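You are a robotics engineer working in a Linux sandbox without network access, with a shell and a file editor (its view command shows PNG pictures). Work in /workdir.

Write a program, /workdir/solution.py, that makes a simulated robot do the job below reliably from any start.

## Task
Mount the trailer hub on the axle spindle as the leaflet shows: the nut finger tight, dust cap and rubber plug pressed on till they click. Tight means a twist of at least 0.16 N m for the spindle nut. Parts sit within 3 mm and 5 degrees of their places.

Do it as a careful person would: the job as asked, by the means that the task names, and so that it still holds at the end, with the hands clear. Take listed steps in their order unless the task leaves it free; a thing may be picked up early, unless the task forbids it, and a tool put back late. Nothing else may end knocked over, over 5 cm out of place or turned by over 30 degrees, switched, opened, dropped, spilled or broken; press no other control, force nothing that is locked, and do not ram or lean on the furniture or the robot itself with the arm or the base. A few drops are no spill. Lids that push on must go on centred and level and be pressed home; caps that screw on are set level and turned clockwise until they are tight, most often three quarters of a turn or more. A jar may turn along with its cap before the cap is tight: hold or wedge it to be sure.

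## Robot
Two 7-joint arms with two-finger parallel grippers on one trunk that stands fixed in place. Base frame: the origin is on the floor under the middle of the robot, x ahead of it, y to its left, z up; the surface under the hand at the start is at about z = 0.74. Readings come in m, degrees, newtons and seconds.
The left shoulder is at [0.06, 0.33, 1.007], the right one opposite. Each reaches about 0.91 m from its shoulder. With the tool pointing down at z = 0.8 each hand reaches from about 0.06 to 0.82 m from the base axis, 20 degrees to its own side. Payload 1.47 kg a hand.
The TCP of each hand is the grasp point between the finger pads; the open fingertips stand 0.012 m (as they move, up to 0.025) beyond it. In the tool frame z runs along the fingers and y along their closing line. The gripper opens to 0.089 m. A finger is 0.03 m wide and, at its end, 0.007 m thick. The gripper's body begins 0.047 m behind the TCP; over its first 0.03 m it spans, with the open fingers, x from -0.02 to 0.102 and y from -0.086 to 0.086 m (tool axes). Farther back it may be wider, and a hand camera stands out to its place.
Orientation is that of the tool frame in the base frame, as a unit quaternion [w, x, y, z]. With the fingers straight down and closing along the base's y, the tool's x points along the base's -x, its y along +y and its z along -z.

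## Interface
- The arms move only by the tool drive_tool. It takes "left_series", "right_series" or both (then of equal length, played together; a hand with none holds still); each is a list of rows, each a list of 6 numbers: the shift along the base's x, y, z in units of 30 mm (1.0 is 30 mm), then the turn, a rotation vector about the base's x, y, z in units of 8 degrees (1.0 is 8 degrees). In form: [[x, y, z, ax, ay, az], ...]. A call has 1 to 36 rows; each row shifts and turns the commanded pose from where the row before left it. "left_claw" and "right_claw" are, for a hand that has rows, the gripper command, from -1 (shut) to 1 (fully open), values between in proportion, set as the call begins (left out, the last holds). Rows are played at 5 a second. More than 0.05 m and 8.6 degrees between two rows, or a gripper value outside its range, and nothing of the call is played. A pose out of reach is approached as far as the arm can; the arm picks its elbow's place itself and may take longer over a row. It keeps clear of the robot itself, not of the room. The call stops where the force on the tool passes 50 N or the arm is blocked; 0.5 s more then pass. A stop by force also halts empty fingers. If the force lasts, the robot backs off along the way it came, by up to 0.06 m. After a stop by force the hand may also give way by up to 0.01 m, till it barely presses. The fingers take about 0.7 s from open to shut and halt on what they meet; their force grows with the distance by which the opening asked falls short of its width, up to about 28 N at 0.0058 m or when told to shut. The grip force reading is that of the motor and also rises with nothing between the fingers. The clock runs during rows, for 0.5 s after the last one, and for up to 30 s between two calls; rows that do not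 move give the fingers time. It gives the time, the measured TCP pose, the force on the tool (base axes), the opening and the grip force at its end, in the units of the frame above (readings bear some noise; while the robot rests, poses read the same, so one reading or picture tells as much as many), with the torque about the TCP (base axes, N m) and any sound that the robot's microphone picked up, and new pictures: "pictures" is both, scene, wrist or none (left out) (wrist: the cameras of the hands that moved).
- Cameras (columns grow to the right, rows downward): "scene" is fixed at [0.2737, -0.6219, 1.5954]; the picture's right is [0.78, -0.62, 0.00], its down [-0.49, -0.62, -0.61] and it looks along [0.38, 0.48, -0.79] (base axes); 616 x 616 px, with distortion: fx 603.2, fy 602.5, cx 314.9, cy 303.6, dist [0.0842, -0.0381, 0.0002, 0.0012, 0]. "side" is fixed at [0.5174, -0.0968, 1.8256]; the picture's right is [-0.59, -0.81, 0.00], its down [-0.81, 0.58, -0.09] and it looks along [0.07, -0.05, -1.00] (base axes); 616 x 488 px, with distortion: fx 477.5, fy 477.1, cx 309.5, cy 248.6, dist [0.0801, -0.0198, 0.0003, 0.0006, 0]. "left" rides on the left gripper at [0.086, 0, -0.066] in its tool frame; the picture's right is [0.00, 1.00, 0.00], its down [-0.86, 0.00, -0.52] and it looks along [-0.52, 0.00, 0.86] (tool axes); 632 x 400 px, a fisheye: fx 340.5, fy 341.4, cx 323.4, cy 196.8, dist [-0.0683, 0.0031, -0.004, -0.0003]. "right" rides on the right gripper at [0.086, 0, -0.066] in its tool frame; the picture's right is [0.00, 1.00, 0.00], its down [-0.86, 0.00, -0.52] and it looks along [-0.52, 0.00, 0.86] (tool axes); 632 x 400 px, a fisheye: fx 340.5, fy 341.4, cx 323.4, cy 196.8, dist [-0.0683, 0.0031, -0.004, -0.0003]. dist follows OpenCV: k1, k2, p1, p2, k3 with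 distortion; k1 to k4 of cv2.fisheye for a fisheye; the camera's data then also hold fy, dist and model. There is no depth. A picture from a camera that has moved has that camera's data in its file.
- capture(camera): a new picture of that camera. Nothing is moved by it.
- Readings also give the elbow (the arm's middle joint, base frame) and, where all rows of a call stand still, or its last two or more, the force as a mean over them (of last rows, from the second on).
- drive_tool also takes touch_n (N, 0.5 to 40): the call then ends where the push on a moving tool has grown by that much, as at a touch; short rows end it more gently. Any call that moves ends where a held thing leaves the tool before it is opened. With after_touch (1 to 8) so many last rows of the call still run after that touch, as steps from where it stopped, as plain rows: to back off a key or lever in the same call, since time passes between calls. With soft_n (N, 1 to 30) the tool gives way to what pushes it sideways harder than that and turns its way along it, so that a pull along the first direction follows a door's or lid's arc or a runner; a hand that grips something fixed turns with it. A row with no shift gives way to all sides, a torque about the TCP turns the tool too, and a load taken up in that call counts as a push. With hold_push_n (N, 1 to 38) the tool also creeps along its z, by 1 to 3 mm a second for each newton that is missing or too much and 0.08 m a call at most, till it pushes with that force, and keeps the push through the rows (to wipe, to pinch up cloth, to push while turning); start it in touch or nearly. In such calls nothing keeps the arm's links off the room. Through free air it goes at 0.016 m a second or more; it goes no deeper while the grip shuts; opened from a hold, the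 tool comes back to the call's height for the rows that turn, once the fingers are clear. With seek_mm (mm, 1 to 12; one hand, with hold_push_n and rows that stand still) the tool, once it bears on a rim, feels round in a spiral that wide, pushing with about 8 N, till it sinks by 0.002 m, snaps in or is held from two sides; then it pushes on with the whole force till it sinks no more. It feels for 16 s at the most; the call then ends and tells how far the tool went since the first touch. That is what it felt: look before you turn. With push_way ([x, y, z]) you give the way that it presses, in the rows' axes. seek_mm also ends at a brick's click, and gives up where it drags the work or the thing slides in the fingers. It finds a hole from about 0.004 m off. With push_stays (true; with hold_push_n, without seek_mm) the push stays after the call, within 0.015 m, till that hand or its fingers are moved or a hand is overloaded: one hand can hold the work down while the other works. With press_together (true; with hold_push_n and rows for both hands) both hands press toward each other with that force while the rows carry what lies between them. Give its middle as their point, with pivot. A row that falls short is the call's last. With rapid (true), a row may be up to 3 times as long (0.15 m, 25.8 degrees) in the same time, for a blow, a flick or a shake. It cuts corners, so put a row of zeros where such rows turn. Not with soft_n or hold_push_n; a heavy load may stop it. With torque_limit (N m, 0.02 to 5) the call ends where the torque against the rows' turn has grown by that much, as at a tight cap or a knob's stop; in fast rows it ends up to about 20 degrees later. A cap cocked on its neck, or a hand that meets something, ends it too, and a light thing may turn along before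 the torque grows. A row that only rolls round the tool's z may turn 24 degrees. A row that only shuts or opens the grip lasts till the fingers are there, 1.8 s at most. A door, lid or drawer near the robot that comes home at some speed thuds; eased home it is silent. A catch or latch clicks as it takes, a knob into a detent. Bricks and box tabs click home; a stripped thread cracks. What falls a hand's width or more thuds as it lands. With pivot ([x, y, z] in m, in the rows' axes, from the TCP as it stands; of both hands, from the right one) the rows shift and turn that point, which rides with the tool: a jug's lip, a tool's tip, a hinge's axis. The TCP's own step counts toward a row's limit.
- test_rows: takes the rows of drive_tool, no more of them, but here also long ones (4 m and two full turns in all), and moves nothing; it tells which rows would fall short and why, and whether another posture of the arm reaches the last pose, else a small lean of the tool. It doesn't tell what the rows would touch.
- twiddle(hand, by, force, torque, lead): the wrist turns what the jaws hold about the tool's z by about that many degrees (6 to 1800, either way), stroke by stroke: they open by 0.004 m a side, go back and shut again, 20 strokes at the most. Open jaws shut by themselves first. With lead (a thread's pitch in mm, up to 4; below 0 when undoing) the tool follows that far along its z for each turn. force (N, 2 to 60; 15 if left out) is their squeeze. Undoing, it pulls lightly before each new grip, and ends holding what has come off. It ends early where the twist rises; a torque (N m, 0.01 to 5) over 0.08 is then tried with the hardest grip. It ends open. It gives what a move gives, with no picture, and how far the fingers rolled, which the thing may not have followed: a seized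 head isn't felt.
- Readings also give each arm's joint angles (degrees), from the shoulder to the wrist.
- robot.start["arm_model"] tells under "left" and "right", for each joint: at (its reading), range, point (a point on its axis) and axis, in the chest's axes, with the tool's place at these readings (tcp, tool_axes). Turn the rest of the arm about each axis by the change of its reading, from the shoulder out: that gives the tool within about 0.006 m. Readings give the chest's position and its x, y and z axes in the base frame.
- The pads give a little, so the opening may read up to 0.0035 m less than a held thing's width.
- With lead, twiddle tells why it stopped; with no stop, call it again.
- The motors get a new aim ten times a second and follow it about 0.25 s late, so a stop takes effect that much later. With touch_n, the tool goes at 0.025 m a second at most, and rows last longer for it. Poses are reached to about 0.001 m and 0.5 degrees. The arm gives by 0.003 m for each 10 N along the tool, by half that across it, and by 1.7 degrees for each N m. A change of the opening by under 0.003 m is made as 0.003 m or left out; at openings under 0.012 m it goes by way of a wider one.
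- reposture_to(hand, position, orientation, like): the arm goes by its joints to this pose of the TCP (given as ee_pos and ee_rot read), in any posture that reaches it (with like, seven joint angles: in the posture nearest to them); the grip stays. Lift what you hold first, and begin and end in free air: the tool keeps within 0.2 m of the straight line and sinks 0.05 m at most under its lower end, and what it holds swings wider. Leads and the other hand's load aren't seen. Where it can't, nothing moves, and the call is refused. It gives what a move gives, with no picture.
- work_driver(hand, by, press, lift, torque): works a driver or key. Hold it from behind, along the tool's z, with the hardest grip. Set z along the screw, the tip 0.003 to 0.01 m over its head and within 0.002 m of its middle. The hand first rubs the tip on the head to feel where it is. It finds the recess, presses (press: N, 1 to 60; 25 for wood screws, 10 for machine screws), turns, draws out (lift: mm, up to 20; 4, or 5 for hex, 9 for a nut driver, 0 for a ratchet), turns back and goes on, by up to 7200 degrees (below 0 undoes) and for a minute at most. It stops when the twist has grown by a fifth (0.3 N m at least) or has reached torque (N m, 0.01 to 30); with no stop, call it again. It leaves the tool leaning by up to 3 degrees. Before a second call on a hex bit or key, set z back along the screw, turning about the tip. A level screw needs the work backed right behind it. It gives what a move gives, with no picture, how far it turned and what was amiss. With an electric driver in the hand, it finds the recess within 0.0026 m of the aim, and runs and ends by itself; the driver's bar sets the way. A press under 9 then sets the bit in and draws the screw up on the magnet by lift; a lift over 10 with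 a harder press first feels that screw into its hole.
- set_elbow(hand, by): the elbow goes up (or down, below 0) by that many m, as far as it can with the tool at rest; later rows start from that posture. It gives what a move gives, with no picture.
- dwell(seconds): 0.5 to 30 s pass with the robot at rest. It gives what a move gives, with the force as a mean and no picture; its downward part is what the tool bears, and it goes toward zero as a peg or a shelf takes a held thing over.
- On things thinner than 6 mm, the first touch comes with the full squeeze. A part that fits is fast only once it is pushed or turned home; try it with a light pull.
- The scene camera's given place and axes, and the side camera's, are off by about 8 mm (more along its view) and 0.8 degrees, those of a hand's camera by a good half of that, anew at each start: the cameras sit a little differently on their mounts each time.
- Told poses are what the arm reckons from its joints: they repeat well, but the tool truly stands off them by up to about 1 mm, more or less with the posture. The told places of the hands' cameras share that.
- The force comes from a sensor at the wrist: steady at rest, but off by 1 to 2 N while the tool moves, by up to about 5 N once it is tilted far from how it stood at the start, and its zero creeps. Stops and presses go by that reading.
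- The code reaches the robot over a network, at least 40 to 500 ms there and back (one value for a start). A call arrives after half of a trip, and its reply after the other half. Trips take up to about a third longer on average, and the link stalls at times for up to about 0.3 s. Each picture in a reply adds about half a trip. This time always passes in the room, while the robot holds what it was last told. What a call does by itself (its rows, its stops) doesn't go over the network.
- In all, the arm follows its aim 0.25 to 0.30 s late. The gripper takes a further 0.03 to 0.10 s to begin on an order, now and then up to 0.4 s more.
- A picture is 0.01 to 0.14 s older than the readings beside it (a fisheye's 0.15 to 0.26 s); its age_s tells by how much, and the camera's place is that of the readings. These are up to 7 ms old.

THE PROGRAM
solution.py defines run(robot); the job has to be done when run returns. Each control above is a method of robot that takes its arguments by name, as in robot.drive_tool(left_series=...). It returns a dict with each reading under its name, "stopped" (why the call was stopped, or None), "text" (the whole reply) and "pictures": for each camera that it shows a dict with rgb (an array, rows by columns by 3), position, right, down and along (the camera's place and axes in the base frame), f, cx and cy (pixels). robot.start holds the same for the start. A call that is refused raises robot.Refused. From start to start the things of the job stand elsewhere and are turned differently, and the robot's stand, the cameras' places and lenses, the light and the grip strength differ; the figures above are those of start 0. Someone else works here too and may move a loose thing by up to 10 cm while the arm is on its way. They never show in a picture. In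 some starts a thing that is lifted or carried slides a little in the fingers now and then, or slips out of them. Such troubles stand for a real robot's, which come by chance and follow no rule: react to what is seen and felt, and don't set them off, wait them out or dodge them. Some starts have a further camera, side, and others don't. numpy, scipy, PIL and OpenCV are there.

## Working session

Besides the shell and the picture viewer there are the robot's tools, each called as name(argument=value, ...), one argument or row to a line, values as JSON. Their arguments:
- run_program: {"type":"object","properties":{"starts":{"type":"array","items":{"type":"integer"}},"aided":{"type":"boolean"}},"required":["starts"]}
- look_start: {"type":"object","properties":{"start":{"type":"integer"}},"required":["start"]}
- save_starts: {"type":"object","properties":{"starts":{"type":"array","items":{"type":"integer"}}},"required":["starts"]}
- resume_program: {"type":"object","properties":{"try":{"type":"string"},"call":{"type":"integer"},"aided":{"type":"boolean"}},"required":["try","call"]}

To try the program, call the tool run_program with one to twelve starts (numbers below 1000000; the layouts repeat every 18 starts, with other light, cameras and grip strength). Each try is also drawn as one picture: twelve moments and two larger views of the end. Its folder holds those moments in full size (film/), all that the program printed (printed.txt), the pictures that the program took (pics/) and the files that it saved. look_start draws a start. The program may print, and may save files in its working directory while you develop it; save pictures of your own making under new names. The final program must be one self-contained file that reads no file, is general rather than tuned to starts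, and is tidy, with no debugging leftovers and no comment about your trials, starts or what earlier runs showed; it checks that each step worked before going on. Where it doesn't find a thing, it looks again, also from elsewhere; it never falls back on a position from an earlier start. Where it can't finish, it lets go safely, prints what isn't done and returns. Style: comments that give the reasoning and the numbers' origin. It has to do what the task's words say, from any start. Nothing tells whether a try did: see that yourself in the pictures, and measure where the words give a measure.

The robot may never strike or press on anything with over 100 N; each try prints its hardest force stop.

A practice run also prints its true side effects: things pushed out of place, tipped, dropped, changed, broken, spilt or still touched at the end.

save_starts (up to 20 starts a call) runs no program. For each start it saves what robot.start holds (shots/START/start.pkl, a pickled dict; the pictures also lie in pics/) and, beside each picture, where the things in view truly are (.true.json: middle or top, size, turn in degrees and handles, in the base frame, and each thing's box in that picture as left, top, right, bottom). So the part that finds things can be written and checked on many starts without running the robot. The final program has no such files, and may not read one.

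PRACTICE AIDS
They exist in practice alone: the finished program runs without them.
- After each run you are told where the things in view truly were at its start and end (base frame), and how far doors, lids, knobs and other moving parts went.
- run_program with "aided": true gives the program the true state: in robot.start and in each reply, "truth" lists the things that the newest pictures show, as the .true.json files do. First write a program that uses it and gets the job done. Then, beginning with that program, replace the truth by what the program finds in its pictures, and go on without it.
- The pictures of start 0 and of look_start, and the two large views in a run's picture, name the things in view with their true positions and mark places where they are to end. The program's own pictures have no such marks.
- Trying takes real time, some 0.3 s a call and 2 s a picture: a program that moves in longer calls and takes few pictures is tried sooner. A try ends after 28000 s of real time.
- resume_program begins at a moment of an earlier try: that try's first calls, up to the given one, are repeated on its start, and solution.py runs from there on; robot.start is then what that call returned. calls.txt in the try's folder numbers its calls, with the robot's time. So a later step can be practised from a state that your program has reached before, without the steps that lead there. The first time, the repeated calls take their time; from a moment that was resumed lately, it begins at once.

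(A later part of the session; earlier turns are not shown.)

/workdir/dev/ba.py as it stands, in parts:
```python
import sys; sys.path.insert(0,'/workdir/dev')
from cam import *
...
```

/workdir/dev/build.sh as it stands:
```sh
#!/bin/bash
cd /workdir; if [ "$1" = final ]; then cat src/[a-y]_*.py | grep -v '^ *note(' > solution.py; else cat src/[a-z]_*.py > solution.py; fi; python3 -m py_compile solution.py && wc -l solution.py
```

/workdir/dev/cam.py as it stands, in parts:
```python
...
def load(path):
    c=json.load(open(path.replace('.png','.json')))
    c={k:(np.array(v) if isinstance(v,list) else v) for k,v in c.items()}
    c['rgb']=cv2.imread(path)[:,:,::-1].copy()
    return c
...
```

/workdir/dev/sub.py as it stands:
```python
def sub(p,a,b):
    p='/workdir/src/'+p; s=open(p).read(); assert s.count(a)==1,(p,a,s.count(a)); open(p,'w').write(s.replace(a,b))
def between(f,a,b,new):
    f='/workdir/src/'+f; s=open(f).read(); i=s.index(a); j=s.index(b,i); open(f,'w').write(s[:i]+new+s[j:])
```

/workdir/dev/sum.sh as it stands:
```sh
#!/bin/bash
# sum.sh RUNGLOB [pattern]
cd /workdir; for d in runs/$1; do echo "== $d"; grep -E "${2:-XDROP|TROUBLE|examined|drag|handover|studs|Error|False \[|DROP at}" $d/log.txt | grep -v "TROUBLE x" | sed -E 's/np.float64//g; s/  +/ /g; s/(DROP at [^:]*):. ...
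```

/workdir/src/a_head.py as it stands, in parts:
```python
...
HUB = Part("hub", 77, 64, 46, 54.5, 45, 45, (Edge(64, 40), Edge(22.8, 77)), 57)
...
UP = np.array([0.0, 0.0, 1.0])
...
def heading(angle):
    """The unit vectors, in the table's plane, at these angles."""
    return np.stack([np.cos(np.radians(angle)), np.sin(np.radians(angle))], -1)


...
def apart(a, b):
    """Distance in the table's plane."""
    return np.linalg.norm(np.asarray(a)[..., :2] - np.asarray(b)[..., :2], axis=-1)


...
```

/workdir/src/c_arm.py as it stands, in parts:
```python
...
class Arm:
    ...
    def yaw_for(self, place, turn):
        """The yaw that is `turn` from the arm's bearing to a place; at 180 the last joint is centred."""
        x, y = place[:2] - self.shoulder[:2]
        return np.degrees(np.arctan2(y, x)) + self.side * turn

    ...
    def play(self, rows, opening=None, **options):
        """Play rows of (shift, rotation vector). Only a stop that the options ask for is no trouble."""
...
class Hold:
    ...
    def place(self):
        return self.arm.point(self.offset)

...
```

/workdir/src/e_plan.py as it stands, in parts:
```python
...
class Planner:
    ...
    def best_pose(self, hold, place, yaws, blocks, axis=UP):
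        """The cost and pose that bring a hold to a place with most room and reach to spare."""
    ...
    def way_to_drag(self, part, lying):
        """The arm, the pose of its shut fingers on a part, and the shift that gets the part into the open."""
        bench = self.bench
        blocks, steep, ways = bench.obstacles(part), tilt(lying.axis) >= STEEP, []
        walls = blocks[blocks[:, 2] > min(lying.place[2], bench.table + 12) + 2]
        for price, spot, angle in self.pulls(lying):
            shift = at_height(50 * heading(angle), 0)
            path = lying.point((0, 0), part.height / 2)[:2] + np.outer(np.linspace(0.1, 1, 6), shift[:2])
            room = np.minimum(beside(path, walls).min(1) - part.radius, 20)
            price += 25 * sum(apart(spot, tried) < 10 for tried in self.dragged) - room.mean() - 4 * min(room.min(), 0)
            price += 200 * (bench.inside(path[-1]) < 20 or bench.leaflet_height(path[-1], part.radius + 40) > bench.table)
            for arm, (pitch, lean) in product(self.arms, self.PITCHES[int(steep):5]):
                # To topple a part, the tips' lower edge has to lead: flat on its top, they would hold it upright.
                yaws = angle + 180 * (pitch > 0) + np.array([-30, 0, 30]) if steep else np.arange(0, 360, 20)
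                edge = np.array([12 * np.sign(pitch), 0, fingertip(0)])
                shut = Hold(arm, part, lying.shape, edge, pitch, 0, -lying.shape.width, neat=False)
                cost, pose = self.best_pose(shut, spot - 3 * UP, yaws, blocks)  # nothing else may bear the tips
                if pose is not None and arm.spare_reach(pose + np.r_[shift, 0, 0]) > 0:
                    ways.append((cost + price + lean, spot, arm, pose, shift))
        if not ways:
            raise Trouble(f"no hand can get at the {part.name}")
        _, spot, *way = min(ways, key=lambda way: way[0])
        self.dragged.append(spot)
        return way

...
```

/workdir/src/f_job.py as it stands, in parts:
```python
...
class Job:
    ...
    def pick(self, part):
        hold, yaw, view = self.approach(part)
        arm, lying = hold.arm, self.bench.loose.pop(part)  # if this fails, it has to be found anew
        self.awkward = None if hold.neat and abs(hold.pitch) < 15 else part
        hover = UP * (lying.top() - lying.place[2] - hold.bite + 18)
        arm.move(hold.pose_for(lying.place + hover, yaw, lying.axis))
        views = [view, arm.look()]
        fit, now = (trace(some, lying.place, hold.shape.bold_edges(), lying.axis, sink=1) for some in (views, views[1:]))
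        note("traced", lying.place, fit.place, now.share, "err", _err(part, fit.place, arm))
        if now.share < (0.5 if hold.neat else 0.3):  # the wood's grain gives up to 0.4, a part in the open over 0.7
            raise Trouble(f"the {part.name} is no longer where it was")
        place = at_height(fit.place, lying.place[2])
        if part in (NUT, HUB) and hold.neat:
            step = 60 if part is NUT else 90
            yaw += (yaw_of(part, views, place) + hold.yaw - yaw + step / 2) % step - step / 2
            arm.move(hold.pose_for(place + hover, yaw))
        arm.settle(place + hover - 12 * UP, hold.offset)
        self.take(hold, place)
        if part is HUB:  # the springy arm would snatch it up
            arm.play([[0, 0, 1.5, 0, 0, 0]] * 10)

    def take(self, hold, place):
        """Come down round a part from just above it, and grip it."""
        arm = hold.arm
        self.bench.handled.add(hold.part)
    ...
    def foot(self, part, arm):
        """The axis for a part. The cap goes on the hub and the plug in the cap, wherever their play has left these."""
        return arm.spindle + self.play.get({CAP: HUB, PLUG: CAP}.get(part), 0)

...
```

```bash
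cd /workdir && cat > /tmp/e.py <<'E'
import sys; sys.path.insert(0,'/workdir/dev')
from sub import *
P='e_plan.py'
sub(P,"cost, pose = self.best_pose(shut, spot - 3 * UP, yaws, blocks)  # nothing else may bear the tips","cost, pose = self.best_pose(shut, spot - sink, yaws, blocks)")
sub(P,'''        walls = blocks[blocks[:, 2] > min(lying.place[2], bench.table + 12) + 2]
''','''        walls = blocks[blocks[:, 2] > min(lying.place[2], bench.table + 12) + 2]
        sink = UP * (3 if lying.axis is UP else 0)  # to spare below the tips, lest they rest on something beside it
''')
E
python3 /tmp/e.py && dev/build.sh; dev/sum.sh '044_start1[34][79]' "XDROP|examined|drag|silhou" 130 | grep -vE "silhouette|examined" | head -40
```

```text
1711 solution.py
== runs/044_start137
170 XDROP small bearing r 35 z 164 spindle [610.25 19.75] -> [ 608. -109. 758.] t0
267 XDROP small bearing r 106 z 165 spindle [610.25 19.75] -> [636. -80. 747.] t0
334 XDROP washer r 73 z 169 spindle [610.25 19.75] -> [590. -22. 751.] t180
== runs/044_start139
208 XDROP small bearing r 65 z 164 spindle [510.25 20.75] -> None
292 XDROP washer r 5 z 169 spindle [510.25 20.75] -> None
316 drag washer left [604.71 4.87 766.1 180. 10. ] [50. 0. 0.]
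348 XDROP washer r 57 z 164 spindle [510.25 20.75] -> [566. 14. 829.] t180
432 drag washer left [592.72 15.18 853.9 180. -10. ] [50. 0. 0.]
521 XDROP nut r 74 z 164 spindle [510.25 20.75] -> [1005. 673. 9.] t2
== runs/044_start147
171 XDROP small bearing r 105 z 165 spindle [608.75 19.75] -> [ 541. -109. 760.] t77
326 drag small bearing right [ 548.63 -105.96 807.54 -150. -10. ] [-50. 0. 0.]
373 XDROP small bearing r 124 z 234 spindle [608.75 19.75] -> [ 585. -191. 747.] t180
473 XDROP washer r 52 z 170 spindle [608.75 19.75] -> [597. -32. 829.] t0
546 drag washer left [590.75 -58.47 853.13 80. -10. ] [ -8.68 -49.24 0. ]
559 drag washer left [594.99 -76.11 765.68 60. 10. ] [ -8.68 -49.24 0. ]
595 XDROP washer r 12 z 165 spindle [608.75 19.75] -> [604. -26. 829.] t180
== runs/044_start149
194 XDROP small bearing r 56 z 165 spindle [ 508.75 -131.25] -> None
269 XDROP small bearing r 43 z 237 spindle [ 508.75 -131.25] -> None
361 XDROP washer r 125 z 169 spindle [ 508.75 -131.25] -> [ 549. -251. 741.] t0
403 XDROP washer r 19 z 164 spindle [ 508.75 -131.25] -> [ 553. -234. 741.] t180
496 XDROP nut r 64 z 164 spindle [ 508.75 -131.25] -> [473. 36. 747.] t180
549 XDROP nut r 99 z 164 spindle [ 508.75 -131.25] -> None
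646 XDROP nut retainer r 61 z 164 spindle [ 508.75 -131.25] -> None
701 XDROP nut retainer r 29 z 239 spindle [ 508.75 -131.25] -> [456. -41. 745.] t0
840 XDROP rubber plug r 92 z 173 spindle [ 508.75 -131.25] -> [616. -1. 746.] t0
883 XDROP rubber plug r 40 z 173 spindle [ 508.75 -131.25] -> [727. 46. 746.] t0
```

run_program(
  starts=[206,207,208,209,210,211,212,213,214,215],
  aided=true,
)

```text
start 206: the program ran to its end; ended at 955 s after 431 calls; force stops 0; side effects: none; picture: runs/045_start206/film.png
truly, at the start (base frame, m): grease seal middle [0.507, -0.142, 0.744], turned -142.0 degrees; large bearing middle [0.749, 0.367, 0.748], turned -140.0 degrees; trailer hub middle [0.683, 0.193, 0.778], turned 12.0 degrees; small bearing middle [0.632, -0.133, 0.747], turned 47.0 degrees; thrust washer middle [0.583, -0.257, 0.762], turned -55.0 degrees; nut retainer middle [0.589, -0.434, 0.745], turned -97.0 degrees; spindle nut middle [0.55, 0.221, 0.747], turned 84.0 degrees; dust cap middle [0.463, -0.301, 0.76], turned -30.0 degrees; grease plug middle [0.569, 0.093, 0.746], turned 23.0 degrees
truly, at the end (base frame, m): grease seal middle [0.66, -0.03, 0.789], turned -127.0 degrees; large bearing middle [0.66, -0.03, 0.802], turned -169.0 degrees; trailer hub middle [0.661, -0.03, 0.824], turned 2.0 degrees; small bearing middle [0.66, -0.03, 0.855], turned 164.0 degrees; thrust washer middle [0.66, -0.03, 0.864], turned -43.0 degrees; nut retainer middle [0.661, -0.03, 0.878], turned -57.0 degrees; spindle nut middle [0.66, -0.03, 0.874], turned 5.0 degrees; dust cap middle [0.661, -0.03, 0.877], turned 4.0 degrees; grease plug middle [0.661, -0.03, 0.901], turned 14.0 degrees; washer rest middle [0.583, -0.255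, 0.75], turned -56.0 degrees
All parts are mounted.
431 calls; ['307 TROUBLE a part slipped out of the right hand']

start 207: the program ran to its end; ended at 884 s after 389 calls; force stops 0; side effects: none; picture: runs/045_start207/film.png
truly, at the start (base frame, m): grease seal middle [0.308, -0.331, 0.744], turned 42.0 degrees; large bearing middle [0.38, 0.283, 0.748], turned 167.0 degrees; trailer hub middle [0.581, 0.334, 0.778], turned -34.0 degrees; small bearing middle [0.475, 0.054, 0.747], turned 48.0 degrees; thrust washer middle [0.414, -0.298, 0.762], turned -104.0 degrees; nut retainer middle [0.449, -0.2, 0.745], turned -54.0 degrees; spindle nut middle [0.616, 0.009, 0.747], turned 101.0 degrees; dust cap middle [0.314, -0.074, 0.76], turned 142.0 degrees; grease plug middle [0.33, 0.02, 0.746], turned 90.0 degrees; washer rest middle [0.414, -0.298, 0.75], turned -104.0 degrees
truly, at the end (base frame, m): grease seal middle [0.51, -0.08, 0.789], turned 78.0 degrees; large bearing middle [0.51, -0.08, 0.802], turned 140.0 degrees; trailer hub middle [0.511, -0.08, 0.824], turned -93.0 degrees; small bearing middle [0.51, -0.08, 0.855], turned 35.0 degrees; thrust washer middle [0.51, -0.081, 0.864], turned -76.0 degrees; nut retainer middle [0.51, -0.08, 0.877], turned -44.0 degrees; spindle nut middle [0.51, -0.08, 0.873], turned -30.0 degrees; dust cap middle [0.511, -0.08, 0.877], turned 162.0 degrees; grease plug middle [0.511, -0.08, 0.901], turned 66.0 degrees; washer rest middle [0.414, -0.298, 0.75], turned -104.0 degrees
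All parts are mounted.
389 calls; ['248 TROUBLE the nut retainer is no longer where it was']

start 208: the program ran to its end; ended at 1317 s after 543 calls; force stops 0; side effects: none; picture: runs/045_start208/film.png
truly, at the start (base frame, m): grease seal middle [0.792, -0.439, 0.744], turned 32.0 degrees; large bearing middle [0.507, 0.197, 0.748], turned -173.0 degrees; trailer hub middle [0.509, -0.138, 0.778], turned 96.0 degrees; small bearing middle [0.461, -0.314, 0.747], turned -83.0 degrees; thrust washer middle [0.663, -0.201, 0.762], turned -81.0 degrees; nut retainer middle [0.618, -0.292, 0.745], turned 37.0 degrees; spindle nut middle [0.513, 0.304, 0.747], turned -158.0 degrees; dust cap middle [0.509, -0.466, 0.76], turned -6.0 degrees; grease plug middle [0.491, 0.404, 0.746], turned -86.0 degrees
truly, at the end (base frame, m): grease seal middle [0.66, -0.03, 0.789], turned 171.0 degrees; large bearing middle [0.66, -0.03, 0.802], turned 166.0 degrees; trailer hub middle [0.66, -0.031, 0.824], turned 86.0 degrees; small bearing middle [0.66, -0.03, 0.855], turned -52.0 degrees; thrust washer middle [0.66, -0.03, 0.864], turned -54.0 degrees; nut retainer middle [0.66, -0.03, 0.878], turned 48.0 degrees; spindle nut middle [0.66, -0.03, 0.874], turned -174.0 degrees; dust cap middle [0.66, -0.031, 0.877], turned 42.0 degrees; grease plug middle [0.66, -0.031, 0.901], turned -132.0 degrees
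All parts are mounted.
543 calls; ['76 TROUBLE a part slipped out of the right hand', '286 TROUBLE a part slipped out of the right hand', '325 TROUBLE a part slipped out of the right hand', '395 TROUBLE a part slipped out of the right hand']

start 209: the program ran to its end; ended at 947 s after 372 calls; force stops 0; side effects: none; picture: runs/045_start209/film.png
truly, at the start (base frame, m): grease seal middle [0.693, -0.182, 0.744], turned -16.0 degrees; large bearing middle [0.566, 0.352, 0.748], turned -165.0 degrees; trailer hub middle [0.477, 0.201, 0.778], turned 90.0 degrees; small bearing middle [0.614, -0.349, 0.747], turned 132.0 degrees; thrust washer middle [0.537, -0.157, 0.762], turned -85.0 degrees; nut retainer middle [0.615, -0.091, 0.745], turned -84.0 degrees; spindle nut middle [0.521, -0.072, 0.747], turned 166.0 degrees; dust cap middle [0.408, -0.184, 0.76], turned 117.0 degrees; grease plug middle [0.497, 0.085, 0.746], turned -134.0 degrees; washer rest middle [0.537, -0.157, 0.75], turned -85.0 degrees
truly, at the end (base frame, m): grease seal middle [0.611, 0.02, 0.789], turned 18.0 degrees; large bearing middle [0.61, 0.02, 0.802], turned 168.0 degrees; trailer hub middle [0.611, 0.02, 0.824], turned 93.0 degrees; small bearing middle [0.61, 0.02, 0.855], turned 166.0 degrees; thrust washer middle [0.61, 0.02, 0.864], turned -75.0 degrees; nut retainer middle [0.61, 0.021, 0.878], turned 96.0 degrees; spindle nut middle [0.61, 0.02, 0.874], turned -117.0 degrees; dust cap middle [0.611, 0.02, 0.877], turned 147.0 degrees; grease plug middle [0.611, 0.02, 0.901], turned 106.0 degrees
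All parts are mounted.
372 calls; []

start 210: the program ran to its end; ended at 940 s after 407 calls; force stops 0; side effects: none; picture: runs/045_start210/film.png
truly, at the start (base frame, m): grease seal middle [0.578, -0.236, 0.744], turned 68.0 degrees; large bearing middle [0.615, -0.061, 0.748], turned -70.0 degrees; trailer hub middle [0.804, 0.06, 0.778], turned 94.0 degrees; small bearing middle [0.583, -0.496, 0.747], turned -121.0 degrees; thrust washer middle [0.619, -0.381, 0.762], turned -83.0 degrees; nut retainer middle [0.492, -0.31, 0.745], turned -93.0 degrees; spindle nut middle [0.533, 0.065, 0.747], turned -129.0 degrees; dust cap middle [0.733, -0.47, 0.76], turned 120.0 degrees; grease plug middle [0.666, 0.257, 0.746], turned -35.0 degrees
truly, at the end (base frame, m): grease seal middle [0.71, -0.18, 0.789], turned 62.0 degrees; large bearing middle [0.71, -0.18, 0.802], turned -50.0 degrees; trailer hub middle [0.709, -0.18, 0.824], turned 4.0 degrees; small bearing middle [0.71, -0.18, 0.855], turned -96.0 degrees; thrust washer middle [0.71, -0.18, 0.864], turned -66.0 degrees; nut retainer middle [0.711, -0.18, 0.878], turned -84.0 degrees; spindle nut middle [0.71, -0.18, 0.874], turned -136.0 degrees; dust cap middle [0.709, -0.18, 0.877], turned 140.0 degrees; grease plug middle [0.709, -0.18, 0.901], turned -91.0 degrees; washer rest middle [0.619, -0.381, 0.75], turned -83.0 degrees
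All parts are mounted.
407 calls; ['121 TROUBLE the left arm was stopped in row 11 (left hand): the arm was blocked; the comma', '332 TROUBLE a part slipped out of the left hand']

start 211: the program ran to its end; ended at 940 s after 444 calls; force stops 0; side effects: none; picture: runs/045_start211/film.png
truly, at the start (base frame, m): grease seal middle [0.345, 0.077, 0.744], turned -35.0 degrees; large bearing middle [0.602, 0.161, 0.748], turned -25.0 degrees; trailer hub middle [0.443, 0.222, 0.778], turned 101.0 degrees; small bearing middle [0.366, -0.405, 0.747], turned -5.0 degrees; thrust washer middle [0.626, -0.165, 0.762], turned -95.0 degrees; nut retainer middle [0.404, -0.219, 0.745], turned 5.0 degrees; spindle nut middle [0.318, 0.164, 0.747], turned -63.0 degrees; dust cap middle [0.356, -0.048, 0.76], turned -67.0 degrees; grease plug middle [0.45, 0.362, 0.746], turned -14.0 degrees; washer rest middle [0.626, -0.165, 0.75], turned -95.0 degrees
truly, at the end (base frame, m): grease seal middle [0.51, 0.019, 0.789], turned -44.0 degrees; large bearing middle [0.51, 0.02, 0.802], turned -37.0 degrees; trailer hub middle [0.511, 0.019, 0.824], turned 93.0 degrees; small bearing middle [0.51, 0.02, 0.856], turned 45.0 degrees; thrust washer middle [0.509, 0.02, 0.865], turned -65.0 degrees; nut retainer middle [0.51, 0.02, 0.878], turned 27.0 degrees; spindle nut middle [0.51, 0.02, 0.874], turned -55.0 degrees; dust cap middle [0.511, 0.019, 0.877], turned -42.0 degrees; grease plug middle [0.511, 0.019, 0.901], turned -39.0 degrees
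All parts are mounted.
444 calls; ['258 TROUBLE a part slipped out of the right hand', '322 TROUBLE a part slipped out of the left hand']

start 212: the program ran to its end; ended at 812 s after 390 calls; force stops 0; side effects: none; picture: runs/045_start212/film.png
truly, at the start (base frame, m): grease seal middle [0.519, -0.37, 0.744], turned 12.0 degrees; large bearing middle [0.475, 0.187, 0.748], turned -80.0 degrees; trailer hub middle [0.66, 0.102, 0.778], turned 28.0 degrees; small bearing middle [0.519, -0.272, 0.747], turned 59.0 degrees; thrust washer middle [0.519, -0.164, 0.762], turned -80.0 degrees; nut retainer middle [0.615, -0.262, 0.745], turned -153.0 degrees; spindle nut middle [0.48, 0.064, 0.747], turned 114.0 degrees; dust cap middle [0.407, -0.155, 0.76], turned -84.0 degrees; grease plug middle [0.612, 0.27, 0.746], turned -129.0 degrees; washer rest middle [0.519, -0.164, 0.75], turned -80.0 degrees
truly, at the end (base frame, m): grease seal middle [0.61, -0.03, 0.789], turned 57.0 degrees; large bearing middle [0.61, -0.03, 0.802], turned -92.0 degrees; trailer hub middle [0.61, -0.03, 0.824], turned 88.0 degrees; small bearing middle [0.61, -0.03, 0.855], turned 78.0 degrees; thrust washer middle [0.61, -0.03, 0.864], turned -73.0 degrees; nut retainer middle [0.611, -0.03, 0.878], turned -133.0 degrees; spindle nut middle [0.61, -0.03, 0.874], turned 127.0 degrees; dust cap middle [0.61, -0.03, 0.877], turned -84.0 degrees; grease plug middle [0.61, -0.03, 0.901], turned -151.0 degrees; washer rest middle [0.519, -0.164, 0.75], turned -80.0 degrees
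All parts are mounted.
390 calls; ['100 TROUBLE the large bearing is no longer where it was']

start 213: the program ran to its end; ended at 964 s after 446 calls; force stops 0; side effects: none; picture: runs/045_start213/film.png
truly, at the start (base frame, m): grease seal middle [0.527, -0.394, 0.744], turned -146.0 degrees; large bearing middle [0.374, 0.433, 0.748], turned 52.0 degrees; trailer hub middle [0.528, 0.479, 0.778], turned -111.0 degrees; small bearing middle [0.374, -0.086, 0.747], turned 128.0 degrees; thrust washer middle [0.57, -0.148, 0.762], turned -89.0 degrees; nut retainer middle [0.428, -0.377, 0.745], turned -120.0 degrees; spindle nut middle [0.4, 0.12, 0.747], turned 168.0 degrees; dust cap middle [0.309, -0.185, 0.76], turned 113.0 degrees; grease plug middle [0.301, 0.143, 0.746], turned -112.0 degrees
truly, at the end (base frame, m): grease seal middle [0.51, 0.02, 0.789], turned -33.0 degrees; large bearing middle [0.51, 0.02, 0.802], turned 3.0 degrees; trailer hub middle [0.51, 0.02, 0.824], turned 177.0 degrees; small bearing middle [0.51, 0.02, 0.855], turned 104.0 degrees; thrust washer middle [0.51, 0.02, 0.864], turned -65.0 degrees; nut retainer middle [0.51, 0.02, 0.877], turned -65.0 degrees; spindle nut middle [0.51, 0.02, 0.873], turned 38.0 degrees; dust cap middle [0.51, 0.02, 0.877], turned 123.0 degrees; grease plug middle [0.51, 0.02, 0.901], turned -131.0 degrees
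All parts are mounted.
446 calls; ['84 TROUBLE a part slipped out of the right hand', '206 TROUBLE a part slipped out of the left hand']

start 214: the program ran to its end; ended at 921 s after 395 calls; force stops 0; side effects: none; picture: runs/045_start214/film.png
truly, at the start (base frame, m): grease seal middle [0.531, -0.372, 0.744], turned -59.0 degrees; large bearing middle [0.505, 0.132, 0.748], turned -38.0 degrees; trailer hub middle [0.433, -0.121, 0.778], turned 14.0 degrees; small bearing middle [0.461, -0.61, 0.747], turned -49.0 degrees; thrust washer middle [0.714, -0.391, 0.762], turned -77.0 degrees; nut retainer middle [0.651, -0.524, 0.745], turned -99.0 degrees; spindle nut middle [0.596, -0.017, 0.747], turned -158.0 degrees; dust cap middle [0.448, -0.477, 0.76], turned 165.0 degrees; grease plug middle [0.676, -0.048, 0.746], turned 105.0 degrees
truly, at the end (base frame, m): grease seal middle [0.61, -0.18, 0.789], turned -36.0 degrees; large bearing middle [0.61, -0.18, 0.802], turned -67.0 degrees; trailer hub middle [0.61, -0.18, 0.824], turned -3.0 degrees; small bearing middle [0.61, -0.18, 0.855], turned 7.0 degrees; thrust washer middle [0.61, -0.18, 0.864], turned -52.0 degrees; nut retainer middle [0.611, -0.179, 0.878], turned -59.0 degrees; spindle nut middle [0.61, -0.18, 0.874], turned 165.0 degrees; dust cap middle [0.61, -0.18, 0.877], turned -154.0 degrees; grease plug middle [0.61, -0.18, 0.901], turned 97.0 degrees
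All parts are mounted.
395 calls; ['138 TROUBLE the small bearing is no longer where it was']

start 215: the program ran to its end; ended at 963 s after 366 calls; force stops 0; side effects: none; picture: runs/045_start215/film.png
truly, at the start (base frame, m): grease seal middle [0.474, -0.237, 0.744], turned 61.0 degrees; large bearing middle [0.588, 0.096, 0.748], turned -29.0 degrees; trailer hub middle [0.504, -0.055, 0.778], turned 24.0 degrees; small bearing middle [0.443, -0.507, 0.747], turned -94.0 degrees; thrust washer middle [0.609, -0.322, 0.762], turned -82.0 degrees; nut retainer middle [0.57, -0.455, 0.745], turned 131.0 degrees; spindle nut middle [0.48, 0.084, 0.747], turned -105.0 degrees; dust cap middle [0.513, -0.657, 0.76], turned -83.0 degrees; grease plug middle [0.645, -0.061, 0.746], turned -164.0 degrees; washer rest middle [0.609, -0.322, 0.75], turned -82.0 degrees
truly, at the end (base frame, m): grease seal middle [0.61, -0.18, 0.789], turned 56.0 degrees; large bearing middle [0.61, -0.18, 0.802], turned -52.0 degrees; trailer hub middle [0.61, -0.18, 0.824], turned -3.0 degrees; small bearing middle [0.61, -0.18, 0.855], turned -55.0 degrees; thrust washer middle [0.61, -0.181, 0.864], turned -90.0 degrees; nut retainer middle [0.61, -0.179, 0.878], turned 160.0 degrees; spindle nut middle [0.61, -0.18, 0.874], turned -138.0 degrees; dust cap middle [0.61, -0.18, 0.877], turned -23.0 degrees; grease plug middle [0.61, -0.18, 0.901], turned 175.0 degrees; washer rest middle [0.609, -0.322, 0.75], turned -82.0 degrees
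All parts are mounted.
366 calls; ['110 TROUBLE the hub is no longer where it was']
```

```bash
cd /workdir && awk '$1>=96 && $1<=175' runs/045_start210/log.txt | sed -E 's/np.float64//g; s/  +/ /g' | cut -c1-260 | head -30; cat > /tmp/t.py <<'E'
import pickle,numpy as np
np.set_printoptions(precision=1,suppress=True,linewidth=200)
C=pickle.load(open('runs/045_start210/calls.pkl','rb'))
for n,nm,who,kw,x in C[114:128]:
    if nm!='capture': print(n,who[2:5],[k for k in kw],x['left_ee_pos'],x['left_joint angles'],x['left_elbow'],x['left_contact_force'],x['right_ee_pos'], len(kw.get('left_series',[])))
E
python3 /tmp/t.py
```

```text
99 settled [ 0.38 0.22 154.24]
100 lowered [ 0.08 -0.38 78.84] [ 0.3 0.2 -1.2]
106 inspect large bearing [0.25 0.23 0.99] 0.72 0.59 0.32851893 err [-1. -0.9 -0.4] t0
106 choose hub left [796.38 60.23 812.38 166.33 -30. ] True [-30. 0. 66.62] -30
107 ease left [28.7, -45.8, -35.1, 134.7, -24.0, 85.9, 25.9]
108 eased [-20.4, -35.0, -1.0, 136.2, -0.3, 79.1, 0.1]
112 traced [803. 59. 739.69] [803.49 59.06 741.53] 0.87 err [ 0.8 1. -1.9] t0
119 gripped 54.10 25.10 [-30.31 -0. 66.8 ]
120 spot [593.81 -26.42 812.69 150. -30. ]
 121 [play<move] stopped in row 11 (left hand): the arm was blocked; the commanded pose is now the measured one
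121 TROUBLE the left arm was stopped in row 11 (left hand): the arm was blocked; the commanded pose is now the measured one
121 spot [593.81 -26.42 812.69 150. -30. ]
128 choose hub right [ 599.56 -30.34 808. -120.02 0. ] True [ 0. 0. 68.32] 0
134 traced [600.06 -31.84 739.69] [599.76 -31.65 739.35] 0.85 err [-2. -0.3 0.2] t0
141 gripped 54.10 25.30 [ 0.21 -0. 67.41]
147 held hub 54.10 25.10 [1.4 0.56 0.01] 0.51 err [-0.2 1.4 0. ] t1
151 settled [ -0.26 0.09 153.74]
152 lowered [-0.16 0.73 46.55] [ 0.4 0.1 -13.4]
158 inspect hub [-0.74 0.31 0.74] 0.12 0.85 0.5810971 err [-0.9 -0.9 -0.7] t0
158 choose small bearing right [ 581.5 -497.5 767.94 -200. 0. ] True [ 0. 0. 28.26] 0
162 traced [ 581. -497. 739.69] [ 581.34 -497.09 739.45] 0.96 err [-1.2 1.6 0. ] t0
168 gripped 43.70 19.20 [-0.26 -0. 28.21]
173 held small bearing 43.70 19.40 [0.1 0.94 0. ] 0.72 err [-0.9 1.4 0.4] t0
115 ['settle', 'pick', 'fetch'] ['left_series'] [0.7964, 0.0599, 0.852] [11.5, 53.9, 14.6, 67.7, -29.1, 32.1, 27.9] [0.3189, 0.2639, 1.1391] [0.0, 0.2, -0.2] [0.3406, -0.4409, 1.0411] 1
116 ['settle', 'pick', 'fetch'] ['left_series'] [0.7964, 0.0601, 0.8486] [11.6, 54.2, 14.4, 67.8, -29.2, 31.8, 28.0] [0.3191, 0.2639, 1.1369] [0.1, 0.1, 0.0] [0.3406, -0.4409, 1.0411] 1
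117 ['settle', 'pick', 'fetch'] ['left_series'] [0.7961, 0.0602, 0.8451] [11.6, 54.4, 14.2, 67.9, -29.2, 31.4, 28.1] [0.3198, 0.263, 1.136] [0.0, 0.4, -0.1] [0.3406, -0.4409, 1.0411] 1
118 ['lower', 'take', 'pick'] ['left_series', 'touch_n'] [0.7966, 0.0605, 0.8125] [12.3, 57.5, 12.8, 67.6, -29.9, 28.4, 29.2] [0.3259, 0.2599, 1.121] [-0.1, 0.4, -0.1] [0.3406, -0.4409, 1.0411] 11
119 ['grip', 'take', 'pick'] ['left_series', 'left_claw'] [0.7965, 0.06, 0.8127] [12.3, 57.5, 12.8, 67.6, -30.0, 28.4, 29.1] [0.3259, 0.2599, 1.121] [-0.2, -1.5, 0.5] [0.3406, -0.4409, 1.0411] 2
120 ['pick', 'fetch', 'mount'] ['left_series'] [0.794, 0.0614, 0.8131] [12.1, 57.2, 13.3, 67.6, -29.4, 29.7, 28.5] [0.3248, 0.2609, 1.1231] [0.2, 0.4, -16.5] [0.341, -0.4409, 1.041] 10
121 ['move', 'move', 'carry'] ['left_series'] [0.7804, 0.0632, 0.8147] [11.8, 56.2, 14.6, 67.2, -26.4, 35.6, 25.7] [0.3231, 0.2619, 1.128] [0.1, 0.1, -12.9] [0.3408, -0.4408, 1.041] 11
122 ['move', 'move', 'carry'] ['left_series'] [0.7781, 0.0641, 0.86] [11.4, 52.5, 16.0, 65.8, -24.4, 41.9, 23.5] [0.315, 0.2638, 1.145] [0.3, 0.0, -17.0] [0.341, -0.4409, 1.041] 12
123 ['move', 'move', 'carry'] ['left_series'] [0.784, 0.0625, 0.893] [11.4, 50.5, 16.2, 64.6, -24.0, 43.1, 22.9] [0.3101, 0.2641, 1.1539] [-0.1, 0.4, -16.5] [0.341, -0.4408, 1.041] 7
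124 ['move', 'move', 'carry'] ['left_series'] [0.7805, 0.0638, 0.876] [11.4, 51.1, 15.8, 66.1, -24.0, 41.6, 23.8] [0.312, 0.265, 1.1522] [-0.4, 0.2, -16.4] [0.341, -0.4409, 1.041] 7
125 ['move', 'move', 'carry'] ['left_series'] [0.5937, -0.0263, 0.8678] [13.5, 26.4, 19.5, 112.8, -35.0, 13.8, 30.8] [0.226, 0.2718, 1.247] [-0.4, 0.2, -16.4] [0.3409, -0.4409, 1.041] 26
126 ['move', 'move', 'set_down'] ['left_series'] [0.5939, -0.027, 0.8693] [13.0, 26.5, 20.4, 112.3, -34.1, 15.0, 29.8] [0.2262, 0.273, 1.2471] [-0.3, 0.2, -16.3] [0.3409, -0.4409, 1.041] 6
127 ['lower', 'set_down', 'mount'] ['left_series', 'touch_n'] [0.5935, -0.0268, 0.8133] [19.4, 32.5, 11.9, 111.9, -40.3, 8.1, 36.3] [0.246, 0.2528, 1.2261] [0.4, -0.6, -13.2] [0.3409, -0.4409, 1.041] 23
128 ['grip', 'let_go', 'set_down'] ['left_series', 'left_claw'] [0.5938, -0.0278, 0.8117] [20.0, 32.8, 11.2, 111.8, -40.6, 7.4, 36.9] [0.246, 0.2509, 1.2248] [0.6, -0.6, 0.6] [0.3406, -0.4409, 1.0411] 2
```

```bash
cd /workdir && cat > /tmp/t.py <<'E'
import pickle,numpy as np,glob
from scipy.spatial.transform import Rotation as R
np.set_printoptions(precision=1,suppress=True,linewidth=200)
def pitch(q): 
    a=R.from_quat(np.roll(q,-1)).apply((0,0,1)); return round(np.degrees(np.arccos(-a[2])),1)
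for run in ['045_start210']+sorted(glob.glob('runs/0[23]*_start1[23][08]')):
    run=run.split('/')[-1]
    try: C=pickle.load(open(f'runs/{run}/calls.pkl','rb'))
    except Exception: continue
    k=[i for i,c in enumerate(C) if c[1]=='drive_tool' and c[4]['left_contact_force'][2]<-10 and c[4]['left_ee_pos'][0]>0.76]
    if not k: continue
    print(run)
    for n,nm,who,kw,x in C[k[0]-1:k[0]+4]:
        if 'left_series' in kw: print(' ',n,len(kw['left_series']),np.sum(kw['left_series'],0)*(30,30,30,8,8,8),x['left_ee_pos'],pitch(x['left_ee_rot']),x['left_contact_force'],(x['stopped'] or '')[:60])
    if run[:3]=='045': print(np.array(C[120][3]['left_series'])[:,:3].T*30)
E
python3 /tmp/t.py
```

```text
045_start210
  119 2 [0. 0. 0. 0. 0. 0.] [0.7965, 0.06, 0.8127] 29.9 [-0.2, -1.5, 0.5] 
  120 10 [ 0.  0. 15.  0.  0.  0.] [0.794, 0.0614, 0.8131] 28.8 [0.2, 0.4, -16.5] 
  121 11 [ 0.  0. 57.  0. -0.  0.] [0.7804, 0.0632, 0.8147] 24.2 [0.1, 0.1, -12.9] stopped in row 11 (left hand): the arm was blocked; the comm
  122 12 [ 0.   0.  60.8  0.  -0.   0. ] [0.7781, 0.0641, 0.86] 23.0 [0.3, 0.0, -17.0] 
  123 7 [ 2.3 -0.9 15.5 -0.3 -1.1  0.1] [0.784, 0.0625, 0.893] 25.0 [-0.1, 0.4, -16.5] 
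[[0.  0.  0.  0.  0.  0.  0.  0.  0.  0.  0. ]
 [0.  0.  0.  0.  0.  0.  0.  0.  0.  0.  0. ]
 [1.7 5.  7.6 9.3 9.9 9.3 7.6 5.  1.7 0.  0. ]]
```

```bash
cd /workdir && cat > /tmp/e.py <<'E'
import sys; sys.path.insert(0,'/workdir/dev')
from sub import *
J='f_job.py'
sub(J,'''        if part is HUB:  # the springy arm would snatch it up
            arm.play([[0, 0, 1.5, 0, 0, 0]] * 10)
''','''        if part is HUB:
            # The springy arm would snatch it up. Its 1.7 kg are over the payload at full stretch, so
            # from there it is drawn in, by no more than its flange stands out over its foot.
            inward = np.clip(apart(place, arm.shoulder) - 740, 0, 30) * heading(arm.yaw_for(place, 180))
            arm.play([[*inward / 15, 1, 0, 0, 0]] * 15)
''')
E
python3 /tmp/e.py && dev/build.sh
```

```text
1714 solution.py
```

run_program(
  starts=[228,246,216,217,218,219],
  aided=true,
)

```text
start 228: the program ran to its end; ended at 1156 s after 506 calls; force stops 0; side effects: none; picture: runs/046_start228/film.png
truly, at the start (base frame, m): grease seal middle [0.578, -0.236, 0.744], turned 68.0 degrees; large bearing middle [0.615, -0.061, 0.748], turned -70.0 degrees; trailer hub middle [0.804, 0.06, 0.778], turned 94.0 degrees; small bearing middle [0.583, -0.496, 0.747], turned -121.0 degrees; thrust washer middle [0.619, -0.381, 0.762], turned -83.0 degrees; nut retainer middle [0.492, -0.31, 0.745], turned -93.0 degrees; spindle nut middle [0.533, 0.065, 0.747], turned -129.0 degrees; dust cap middle [0.733, -0.47, 0.76], turned 120.0 degrees; grease plug middle [0.666, 0.257, 0.746], turned -35.0 degrees
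truly, at the end (base frame, m): grease seal middle [0.709, -0.18, 0.789], turned 55.0 degrees; large bearing middle [0.71, -0.18, 0.802], turned -48.0 degrees; trailer hub middle [0.709, -0.18, 0.824], turned 87.0 degrees; small bearing middle [0.71, -0.18, 0.855], turned -92.0 degrees; thrust washer middle [0.71, -0.18, 0.864], turned -66.0 degrees; nut retainer middle [0.71, -0.18, 0.878], turned -83.0 degrees; spindle nut middle [0.71, -0.18, 0.874], turned -136.0 degrees; dust cap middle [0.709, -0.18, 0.877], turned 141.0 degrees; grease plug middle [0.709, -0.18, 0.901], turned -72.0 degrees; washer rest middle [0.619, -0.381, 0.75], turned -83.0 degrees
All parts are mounted.
506 calls; ['140 TROUBLE a part slipped out of the right hand', '278 TROUBLE the nut is not seen on the spindle']

start 246: the program ran to its end; ended at 879 s after 384 calls; force stops 0; side effects: none; picture: runs/046_start246/film.png
truly, at the start (base frame, m): grease seal middle [0.578, -0.236, 0.744], turned 68.0 degrees; large bearing middle [0.615, -0.061, 0.748], turned -70.0 degrees; trailer hub middle [0.804, 0.06, 0.778], turned 94.0 degrees; small bearing middle [0.583, -0.496, 0.747], turned -121.0 degrees; thrust washer middle [0.619, -0.381, 0.762], turned -83.0 degrees; nut retainer middle [0.492, -0.31, 0.745], turned -93.0 degrees; spindle nut middle [0.533, 0.065, 0.747], turned -129.0 degrees; dust cap middle [0.733, -0.47, 0.76], turned 120.0 degrees; grease plug middle [0.666, 0.257, 0.746], turned -35.0 degrees
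truly, at the end (base frame, m): grease seal middle [0.71, -0.18, 0.789], turned 56.0 degrees; large bearing middle [0.71, -0.18, 0.802], turned -49.0 degrees; trailer hub middle [0.711, -0.181, 0.824], turned 4.0 degrees; small bearing middle [0.71, -0.18, 0.855], turned -92.0 degrees; thrust washer middle [0.71, -0.18, 0.864], turned -68.0 degrees; nut retainer middle [0.711, -0.18, 0.878], turned -83.0 degrees; spindle nut middle [0.71, -0.18, 0.874], turned -138.0 degrees; dust cap middle [0.711, -0.181, 0.877], turned 140.0 degrees; grease plug middle [0.711, -0.181, 0.901], turned -75.0 degrees; washer rest middle [0.619, -0.381, 0.75], turned -83.0 degrees
All parts are mounted.
384 calls; []

start 216: the program ran to its end; ended at 822 s after 364 calls; force stops 0; side effects: none; picture: runs/046_start216/film.png
truly, at the start (base frame, m): grease seal middle [0.552, -0.434, 0.744], turned -68.0 degrees; large bearing middle [0.412, -0.046, 0.748], turned -76.0 degrees; trailer hub middle [0.699, 0.032, 0.778], turned -153.0 degrees; small bearing middle [0.724, -0.15, 0.747], turned -45.0 degrees; thrust washer middle [0.66, -0.295, 0.762], turned -99.0 degrees; nut retainer middle [0.427, -0.189, 0.745], turned 73.0 degrees; spindle nut middle [0.689, 0.216, 0.747], turned -44.0 degrees; dust cap middle [0.509, -0.186, 0.76], turned 91.0 degrees; grease plug middle [0.538, 0.057, 0.746], turned -69.0 degrees
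truly, at the end (base frame, m): grease seal middle [0.61, -0.08, 0.789], turned -37.0 degrees; large bearing middle [0.61, -0.08, 0.802], turned -96.0 degrees; trailer hub middle [0.609, -0.08, 0.824], turned -179.0 degrees; small bearing middle [0.61, -0.08, 0.855], turned -33.0 degrees; thrust washer middle [0.61, -0.08, 0.864], turned -84.0 degrees; nut retainer middle [0.611, -0.08, 0.878], turned 73.0 degrees; spindle nut middle [0.61, -0.08, 0.874], turned -66.0 degrees; dust cap middle [0.609, -0.08, 0.877], turned 113.0 degrees; grease plug middle [0.609, -0.08, 0.901], turned -92.0 degrees
All parts are mounted.
364 calls; []

start 217: the program ran to its end; ended at 819 s after 367 calls; force stops 0; side effects: none; picture: runs/046_start217/film.png
truly, at the start (base frame, m): grease seal middle [0.676, -0.284, 0.744], turned -28.0 degrees; large bearing middle [0.437, 0.216, 0.748], turned 11.0 degrees; trailer hub middle [0.628, 0.269, 0.778], turned -168.0 degrees; small bearing middle [0.701, -0.175, 0.747], turned 97.0 degrees; thrust washer middle [0.602, -0.128, 0.762], turned -63.0 degrees; nut retainer middle [0.552, -0.388, 0.745], turned -125.0 degrees; spindle nut middle [0.574, 0.15, 0.747], turned 78.0 degrees; dust cap middle [0.437, -0.245, 0.76], turned 127.0 degrees; grease plug middle [0.436, 0.056, 0.746], turned -142.0 degrees
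truly, at the end (base frame, m): grease seal middle [0.61, 0.02, 0.789], turned 6.0 degrees; large bearing middle [0.61, 0.02, 0.802], turned 2.0 degrees; trailer hub middle [0.611, 0.02, 0.824], turned -177.0 degrees; small bearing middle [0.61, 0.02, 0.855], turned 116.0 degrees; thrust washer middle [0.61, 0.021, 0.864], turned -61.0 degrees; nut retainer middle [0.611, 0.021, 0.877], turned -85.0 degrees; spindle nut middle [0.61, 0.02, 0.873], turned 150.0 degrees; dust cap middle [0.611, 0.02, 0.877], turned 147.0 degrees; grease plug middle [0.611, 0.02, 0.901], turned -132.0 degrees
All parts are mounted.
367 calls; []

start 218: the program ran to its end; ended at 1302 s after 569 calls; force stops 0; side effects: none; picture: runs/046_start218/film.png
truly, at the start (base frame, m): grease seal middle [0.604, -0.412, 0.744], turned 107.0 degrees; large bearing middle [0.639, 0.433, 0.748], turned 4.0 degrees; trailer hub middle [0.459, -0.053, 0.778], turned -76.0 degrees; small bearing middle [0.691, -0.396, 0.747], turned 58.0 degrees; thrust washer middle [0.604, -0.177, 0.762], turned -109.0 degrees; nut retainer middle [0.399, -0.37, 0.745], turned 148.0 degrees; spindle nut middle [0.68, 0.316, 0.747], turned 36.0 degrees; dust cap middle [0.72, -0.2, 0.76], turned -173.0 degrees; grease plug middle [0.694, 0.126, 0.746], turned -21.0 degrees; washer rest middle [0.604, -0.177, 0.75], turned -109.0 degrees
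truly, at the end (base frame, m): grease seal middle [0.61, -0.03, 0.789], turned 144.0 degrees; large bearing middle [0.61, -0.03, 0.802], turned -38.0 degrees; trailer hub middle [0.611, -0.03, 0.824], turned -93.0 degrees; small bearing middle [0.61, -0.03, 0.855], turned 106.0 degrees; thrust washer middle [0.61, -0.03, 0.864], turned -48.0 degrees; spindle nut middle [0.61, -0.03, 0.874], turned -163.0 degrees; dust cap middle [0.611, -0.03, 0.877], turned -172.0 degrees; grease plug middle [0.611, -0.03, 0.901], turned -30.0 degrees
All parts are mounted.
569 calls; ['138 TROUBLE a part slipped out of the right hand', '258 TROUBLE a part slipped out of the left hand', '333 TROUBLE a part slipped out of the left hand']

start 219: the program ran to its end; ended at 1038 s after 467 calls; force stops 0; side effects: none; picture: runs/046_start219/film.png
truly, at the start (base frame, m): grease seal middle [0.456, -0.304, 0.744], turned 75.0 degrees; large bearing middle [0.732, 0.247, 0.748], turned 119.0 degrees; trailer hub middle [0.526, 0.159, 0.778], turned 96.0 degrees; small bearing middle [0.539, -0.085, 0.747], turned 103.0 degrees; thrust washer middle [0.526, -0.204, 0.762], turned -68.0 degrees; nut retainer middle [0.708, -0.165, 0.745], turned 6.0 degrees; spindle nut middle [0.678, 0.166, 0.747], turned -101.0 degrees; dust cap middle [0.589, -0.337, 0.76], turned 125.0 degrees; grease plug middle [0.554, 0.314, 0.746], turned 105.0 degrees
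truly, at the end (base frame, m): grease seal middle [0.61, 0.02, 0.789], turned 119.0 degrees; large bearing middle [0.61, 0.02, 0.802], turned 97.0 degrees; trailer hub middle [0.611, 0.02, 0.824], turned 94.0 degrees; small bearing middle [0.61, 0.02, 0.855], turned 165.0 degrees; thrust washer middle [0.611, 0.02, 0.864], turned -47.0 degrees; nut retainer middle [0.61, 0.021, 0.878], turned 15.0 degrees; spindle nut middle [0.61, 0.02, 0.874], turned -115.0 degrees; dust cap middle [0.611, 0.02, 0.877], turned 154.0 degrees; grease plug middle [0.611, 0.02, 0.901], turned 73.0 degrees; washer rest middle [0.526, -0.204, 0.75], turned -68.0 degrees
All parts are mounted.
467 calls; ['110 TROUBLE a part slipped out of the left hand', '147 TROUBLE a part slipped out of the left hand']
```

```bash
cd /workdir; grep -E "retainer|TROUBLE" runs/046_start218/log.txt | grep -vE "DROP|^34 |pose " | sed -E 's/np.float64//g; s/  +/ /g' | cut -c1-200; echo; awk '$1>=265 && $1<=385' runs/046_start228/log.txt | grep -vE "^ " | sed -E 's/np.float64//g; s/  +/ /g' | cut -c1-200; echo; grep -h "inspect nut \[" runs/04[4-6]*/log.txt | awk '{print $(NF-6),$(NF-5),$(NF-4)}' | head -0; grep -h "inspect nut \[" runs/04[4-6]*/log.txt | sed -E 's/.*\] ([0-9.]+) ([0-9.]+) (-?[0-9.]{4})[0-9]* err.*/\2:\3/' | tr '\n' ' '
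```

```text
138 TROUBLE a part slipped out of the right hand
258 TROUBLE a part slipped out of the left hand
333 TROUBLE a part slipped out of the left hand
445 choose nut retainer right [ 398.5 -371.5 765.33 -190. 0. ] True [ 0. 0. 25.61] 0
461 held nut retainer 36.90 16.40 [-1.18 0.87 0. ] 0.75 err [-0.9 0.9 0.8] t0
472 inspect nut retainer [ 0.35 -0.23 -0.22] 0.68 0.68 0.37638393 err [1.6 1.1 0.9] t0
END grease seal [610 -30 789] t0; large bearing [610 -30 802] t0; trailer hub [611 -30 824] t0; small bearing [610 -30 855] t0; thrust washer [610 -30 864] t0; nut retainer [610 -30 878] t0; spindle n

266 settled [ -0.01 0.1 154.69]
267 lowered [ 0.84 0.11 136.4 ] [1.7 0.5 0.9]
269 twiddle [ 0.23 0.83 137.65] None
271 twiddle [ 0.16 1.13 132.05] None
273 twiddle [ -0.12 1.04 129.45] the twist at the wrist rose to the torque asked for
278 inspect nut [-1.66 -3.41 6.99] 6.07 0.49 0.15204918 err [ 3. 3.4 -5.6] t0
278 TROUBLE the nut is not seen on the spindle
294 stray [ 683. -129.] 0.5767635
300 silhouette nut [ 659.59 -115.47 764.45] [-0.94 0.2 0.26] 75.00 0.23 flat 0.19
300 pose nut [ 683.12 -124.52 739.73] []
300 stray [ 653. -167.] 0.30705395
306 silhouette nut [ 663.22 -127.64 755.78] [ 0.22 -0.67 0.71] 45.00 0.17 flat 0.16
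306 pose nut [ 653.83 -159.55 739.73] []
306 stray [ 723. -243.] 0.21161827
323 stray [ 693. -127.] 0.70124483
323 stray [ 723. -243.] 0.21161827
330 silhouette nut [ 759.26 -247.01 756.48] [-0.78 0.57 0.26] 75.00 0.17 flat 0.12
330 pose nut [ 727.45 -243.27 739.73] []
330 stray [ 667. -155.] 0.2074689
330 stray [ 743. -497.] 0.14522822
336 silhouette nut [ 713.71 -493.58 761.95] [-0.25 -0.43 0.87] 30.00 0.08 flat 0.08
336 pose nut [ 744.82 -497.24 739.73] []
336 stray [ 763. -237.] 0.14522822
342 silhouette nut [ 768.16 -246.33 756.48] [0.78 0.57 0.26] 75.00 0.22 flat 0.21
342 pose nut [ 768.16 -235.11 739.73] []
342 stray [ 721. -113.] 0.12863071
348 silhouette nut [ 690.18 -120.62 756.39] [-0.1 -0.96 0.26] 75.00 0.15 flat 0.11
348 pose nut [ 722. -115. 739.73] []
348 stray [ 695. -257.] 0.07883818
358 pose nut [ 760.75 -180.75 830.73] []
358 pose nut [ 745.52 -143.98 830.73] []
358 pose nut [ 708.75 -128.75 830.73] []
358 pose nut [ 671.98 -143.98 830.73] []
358 pose nut [ 656.75 -180.75 830.73] []
358 pose nut [ 671.98 -217.52 830.73] []
358 pose nut [ 708.75 -232.75 830.73] []
358 pose nut [ 745.52 -217.52 830.73] []
362 inspect nut [-0.02 -0.96 1.31] 2.96 0.41 0.28144348 err [-1. -1.2 0. ] t0
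362 choose nut retainer right [ 491.5 -310.5 765.35 -180. 0. ] True [ 0. 0. 25.61] 0
366 traced [ 492. -311. 739.73] [ 492.21 -310.79 740.6 ] 0.93 err [ 0.2 0.8 -1.1] t0
372 gripped 37.10 21.80 [ 0.11 -0. 25.57]
377 held nut retainer 37.10 21.80 [-1. 0.81 0. ] 0.73 err [-0.4 0.1 0.5] t0
381 settled [ -0.32 0.17 154.99]
382 lowered [ 0.18 -0.03 133.29] [ 1. -0.8 1.2]

0.35:-0.04 0.38:-0.09 0.34:-0.02 0.42:-0.11 0.32:-0.04 0.35:-0.10 0.52:0.30 0.59:0.26 0.57:0.24 0.47:0.26 0.55:0.28 0.53:0.28 0.53:0.33 0.53:0.32 0.53:0.25 0.53:0.28 0.55:0.30 0.51:0.35 0.53:0.28 0.57:0.27 0.54:0.32 0.49:0.15 0.41:0.28 0.53:0.30 
```

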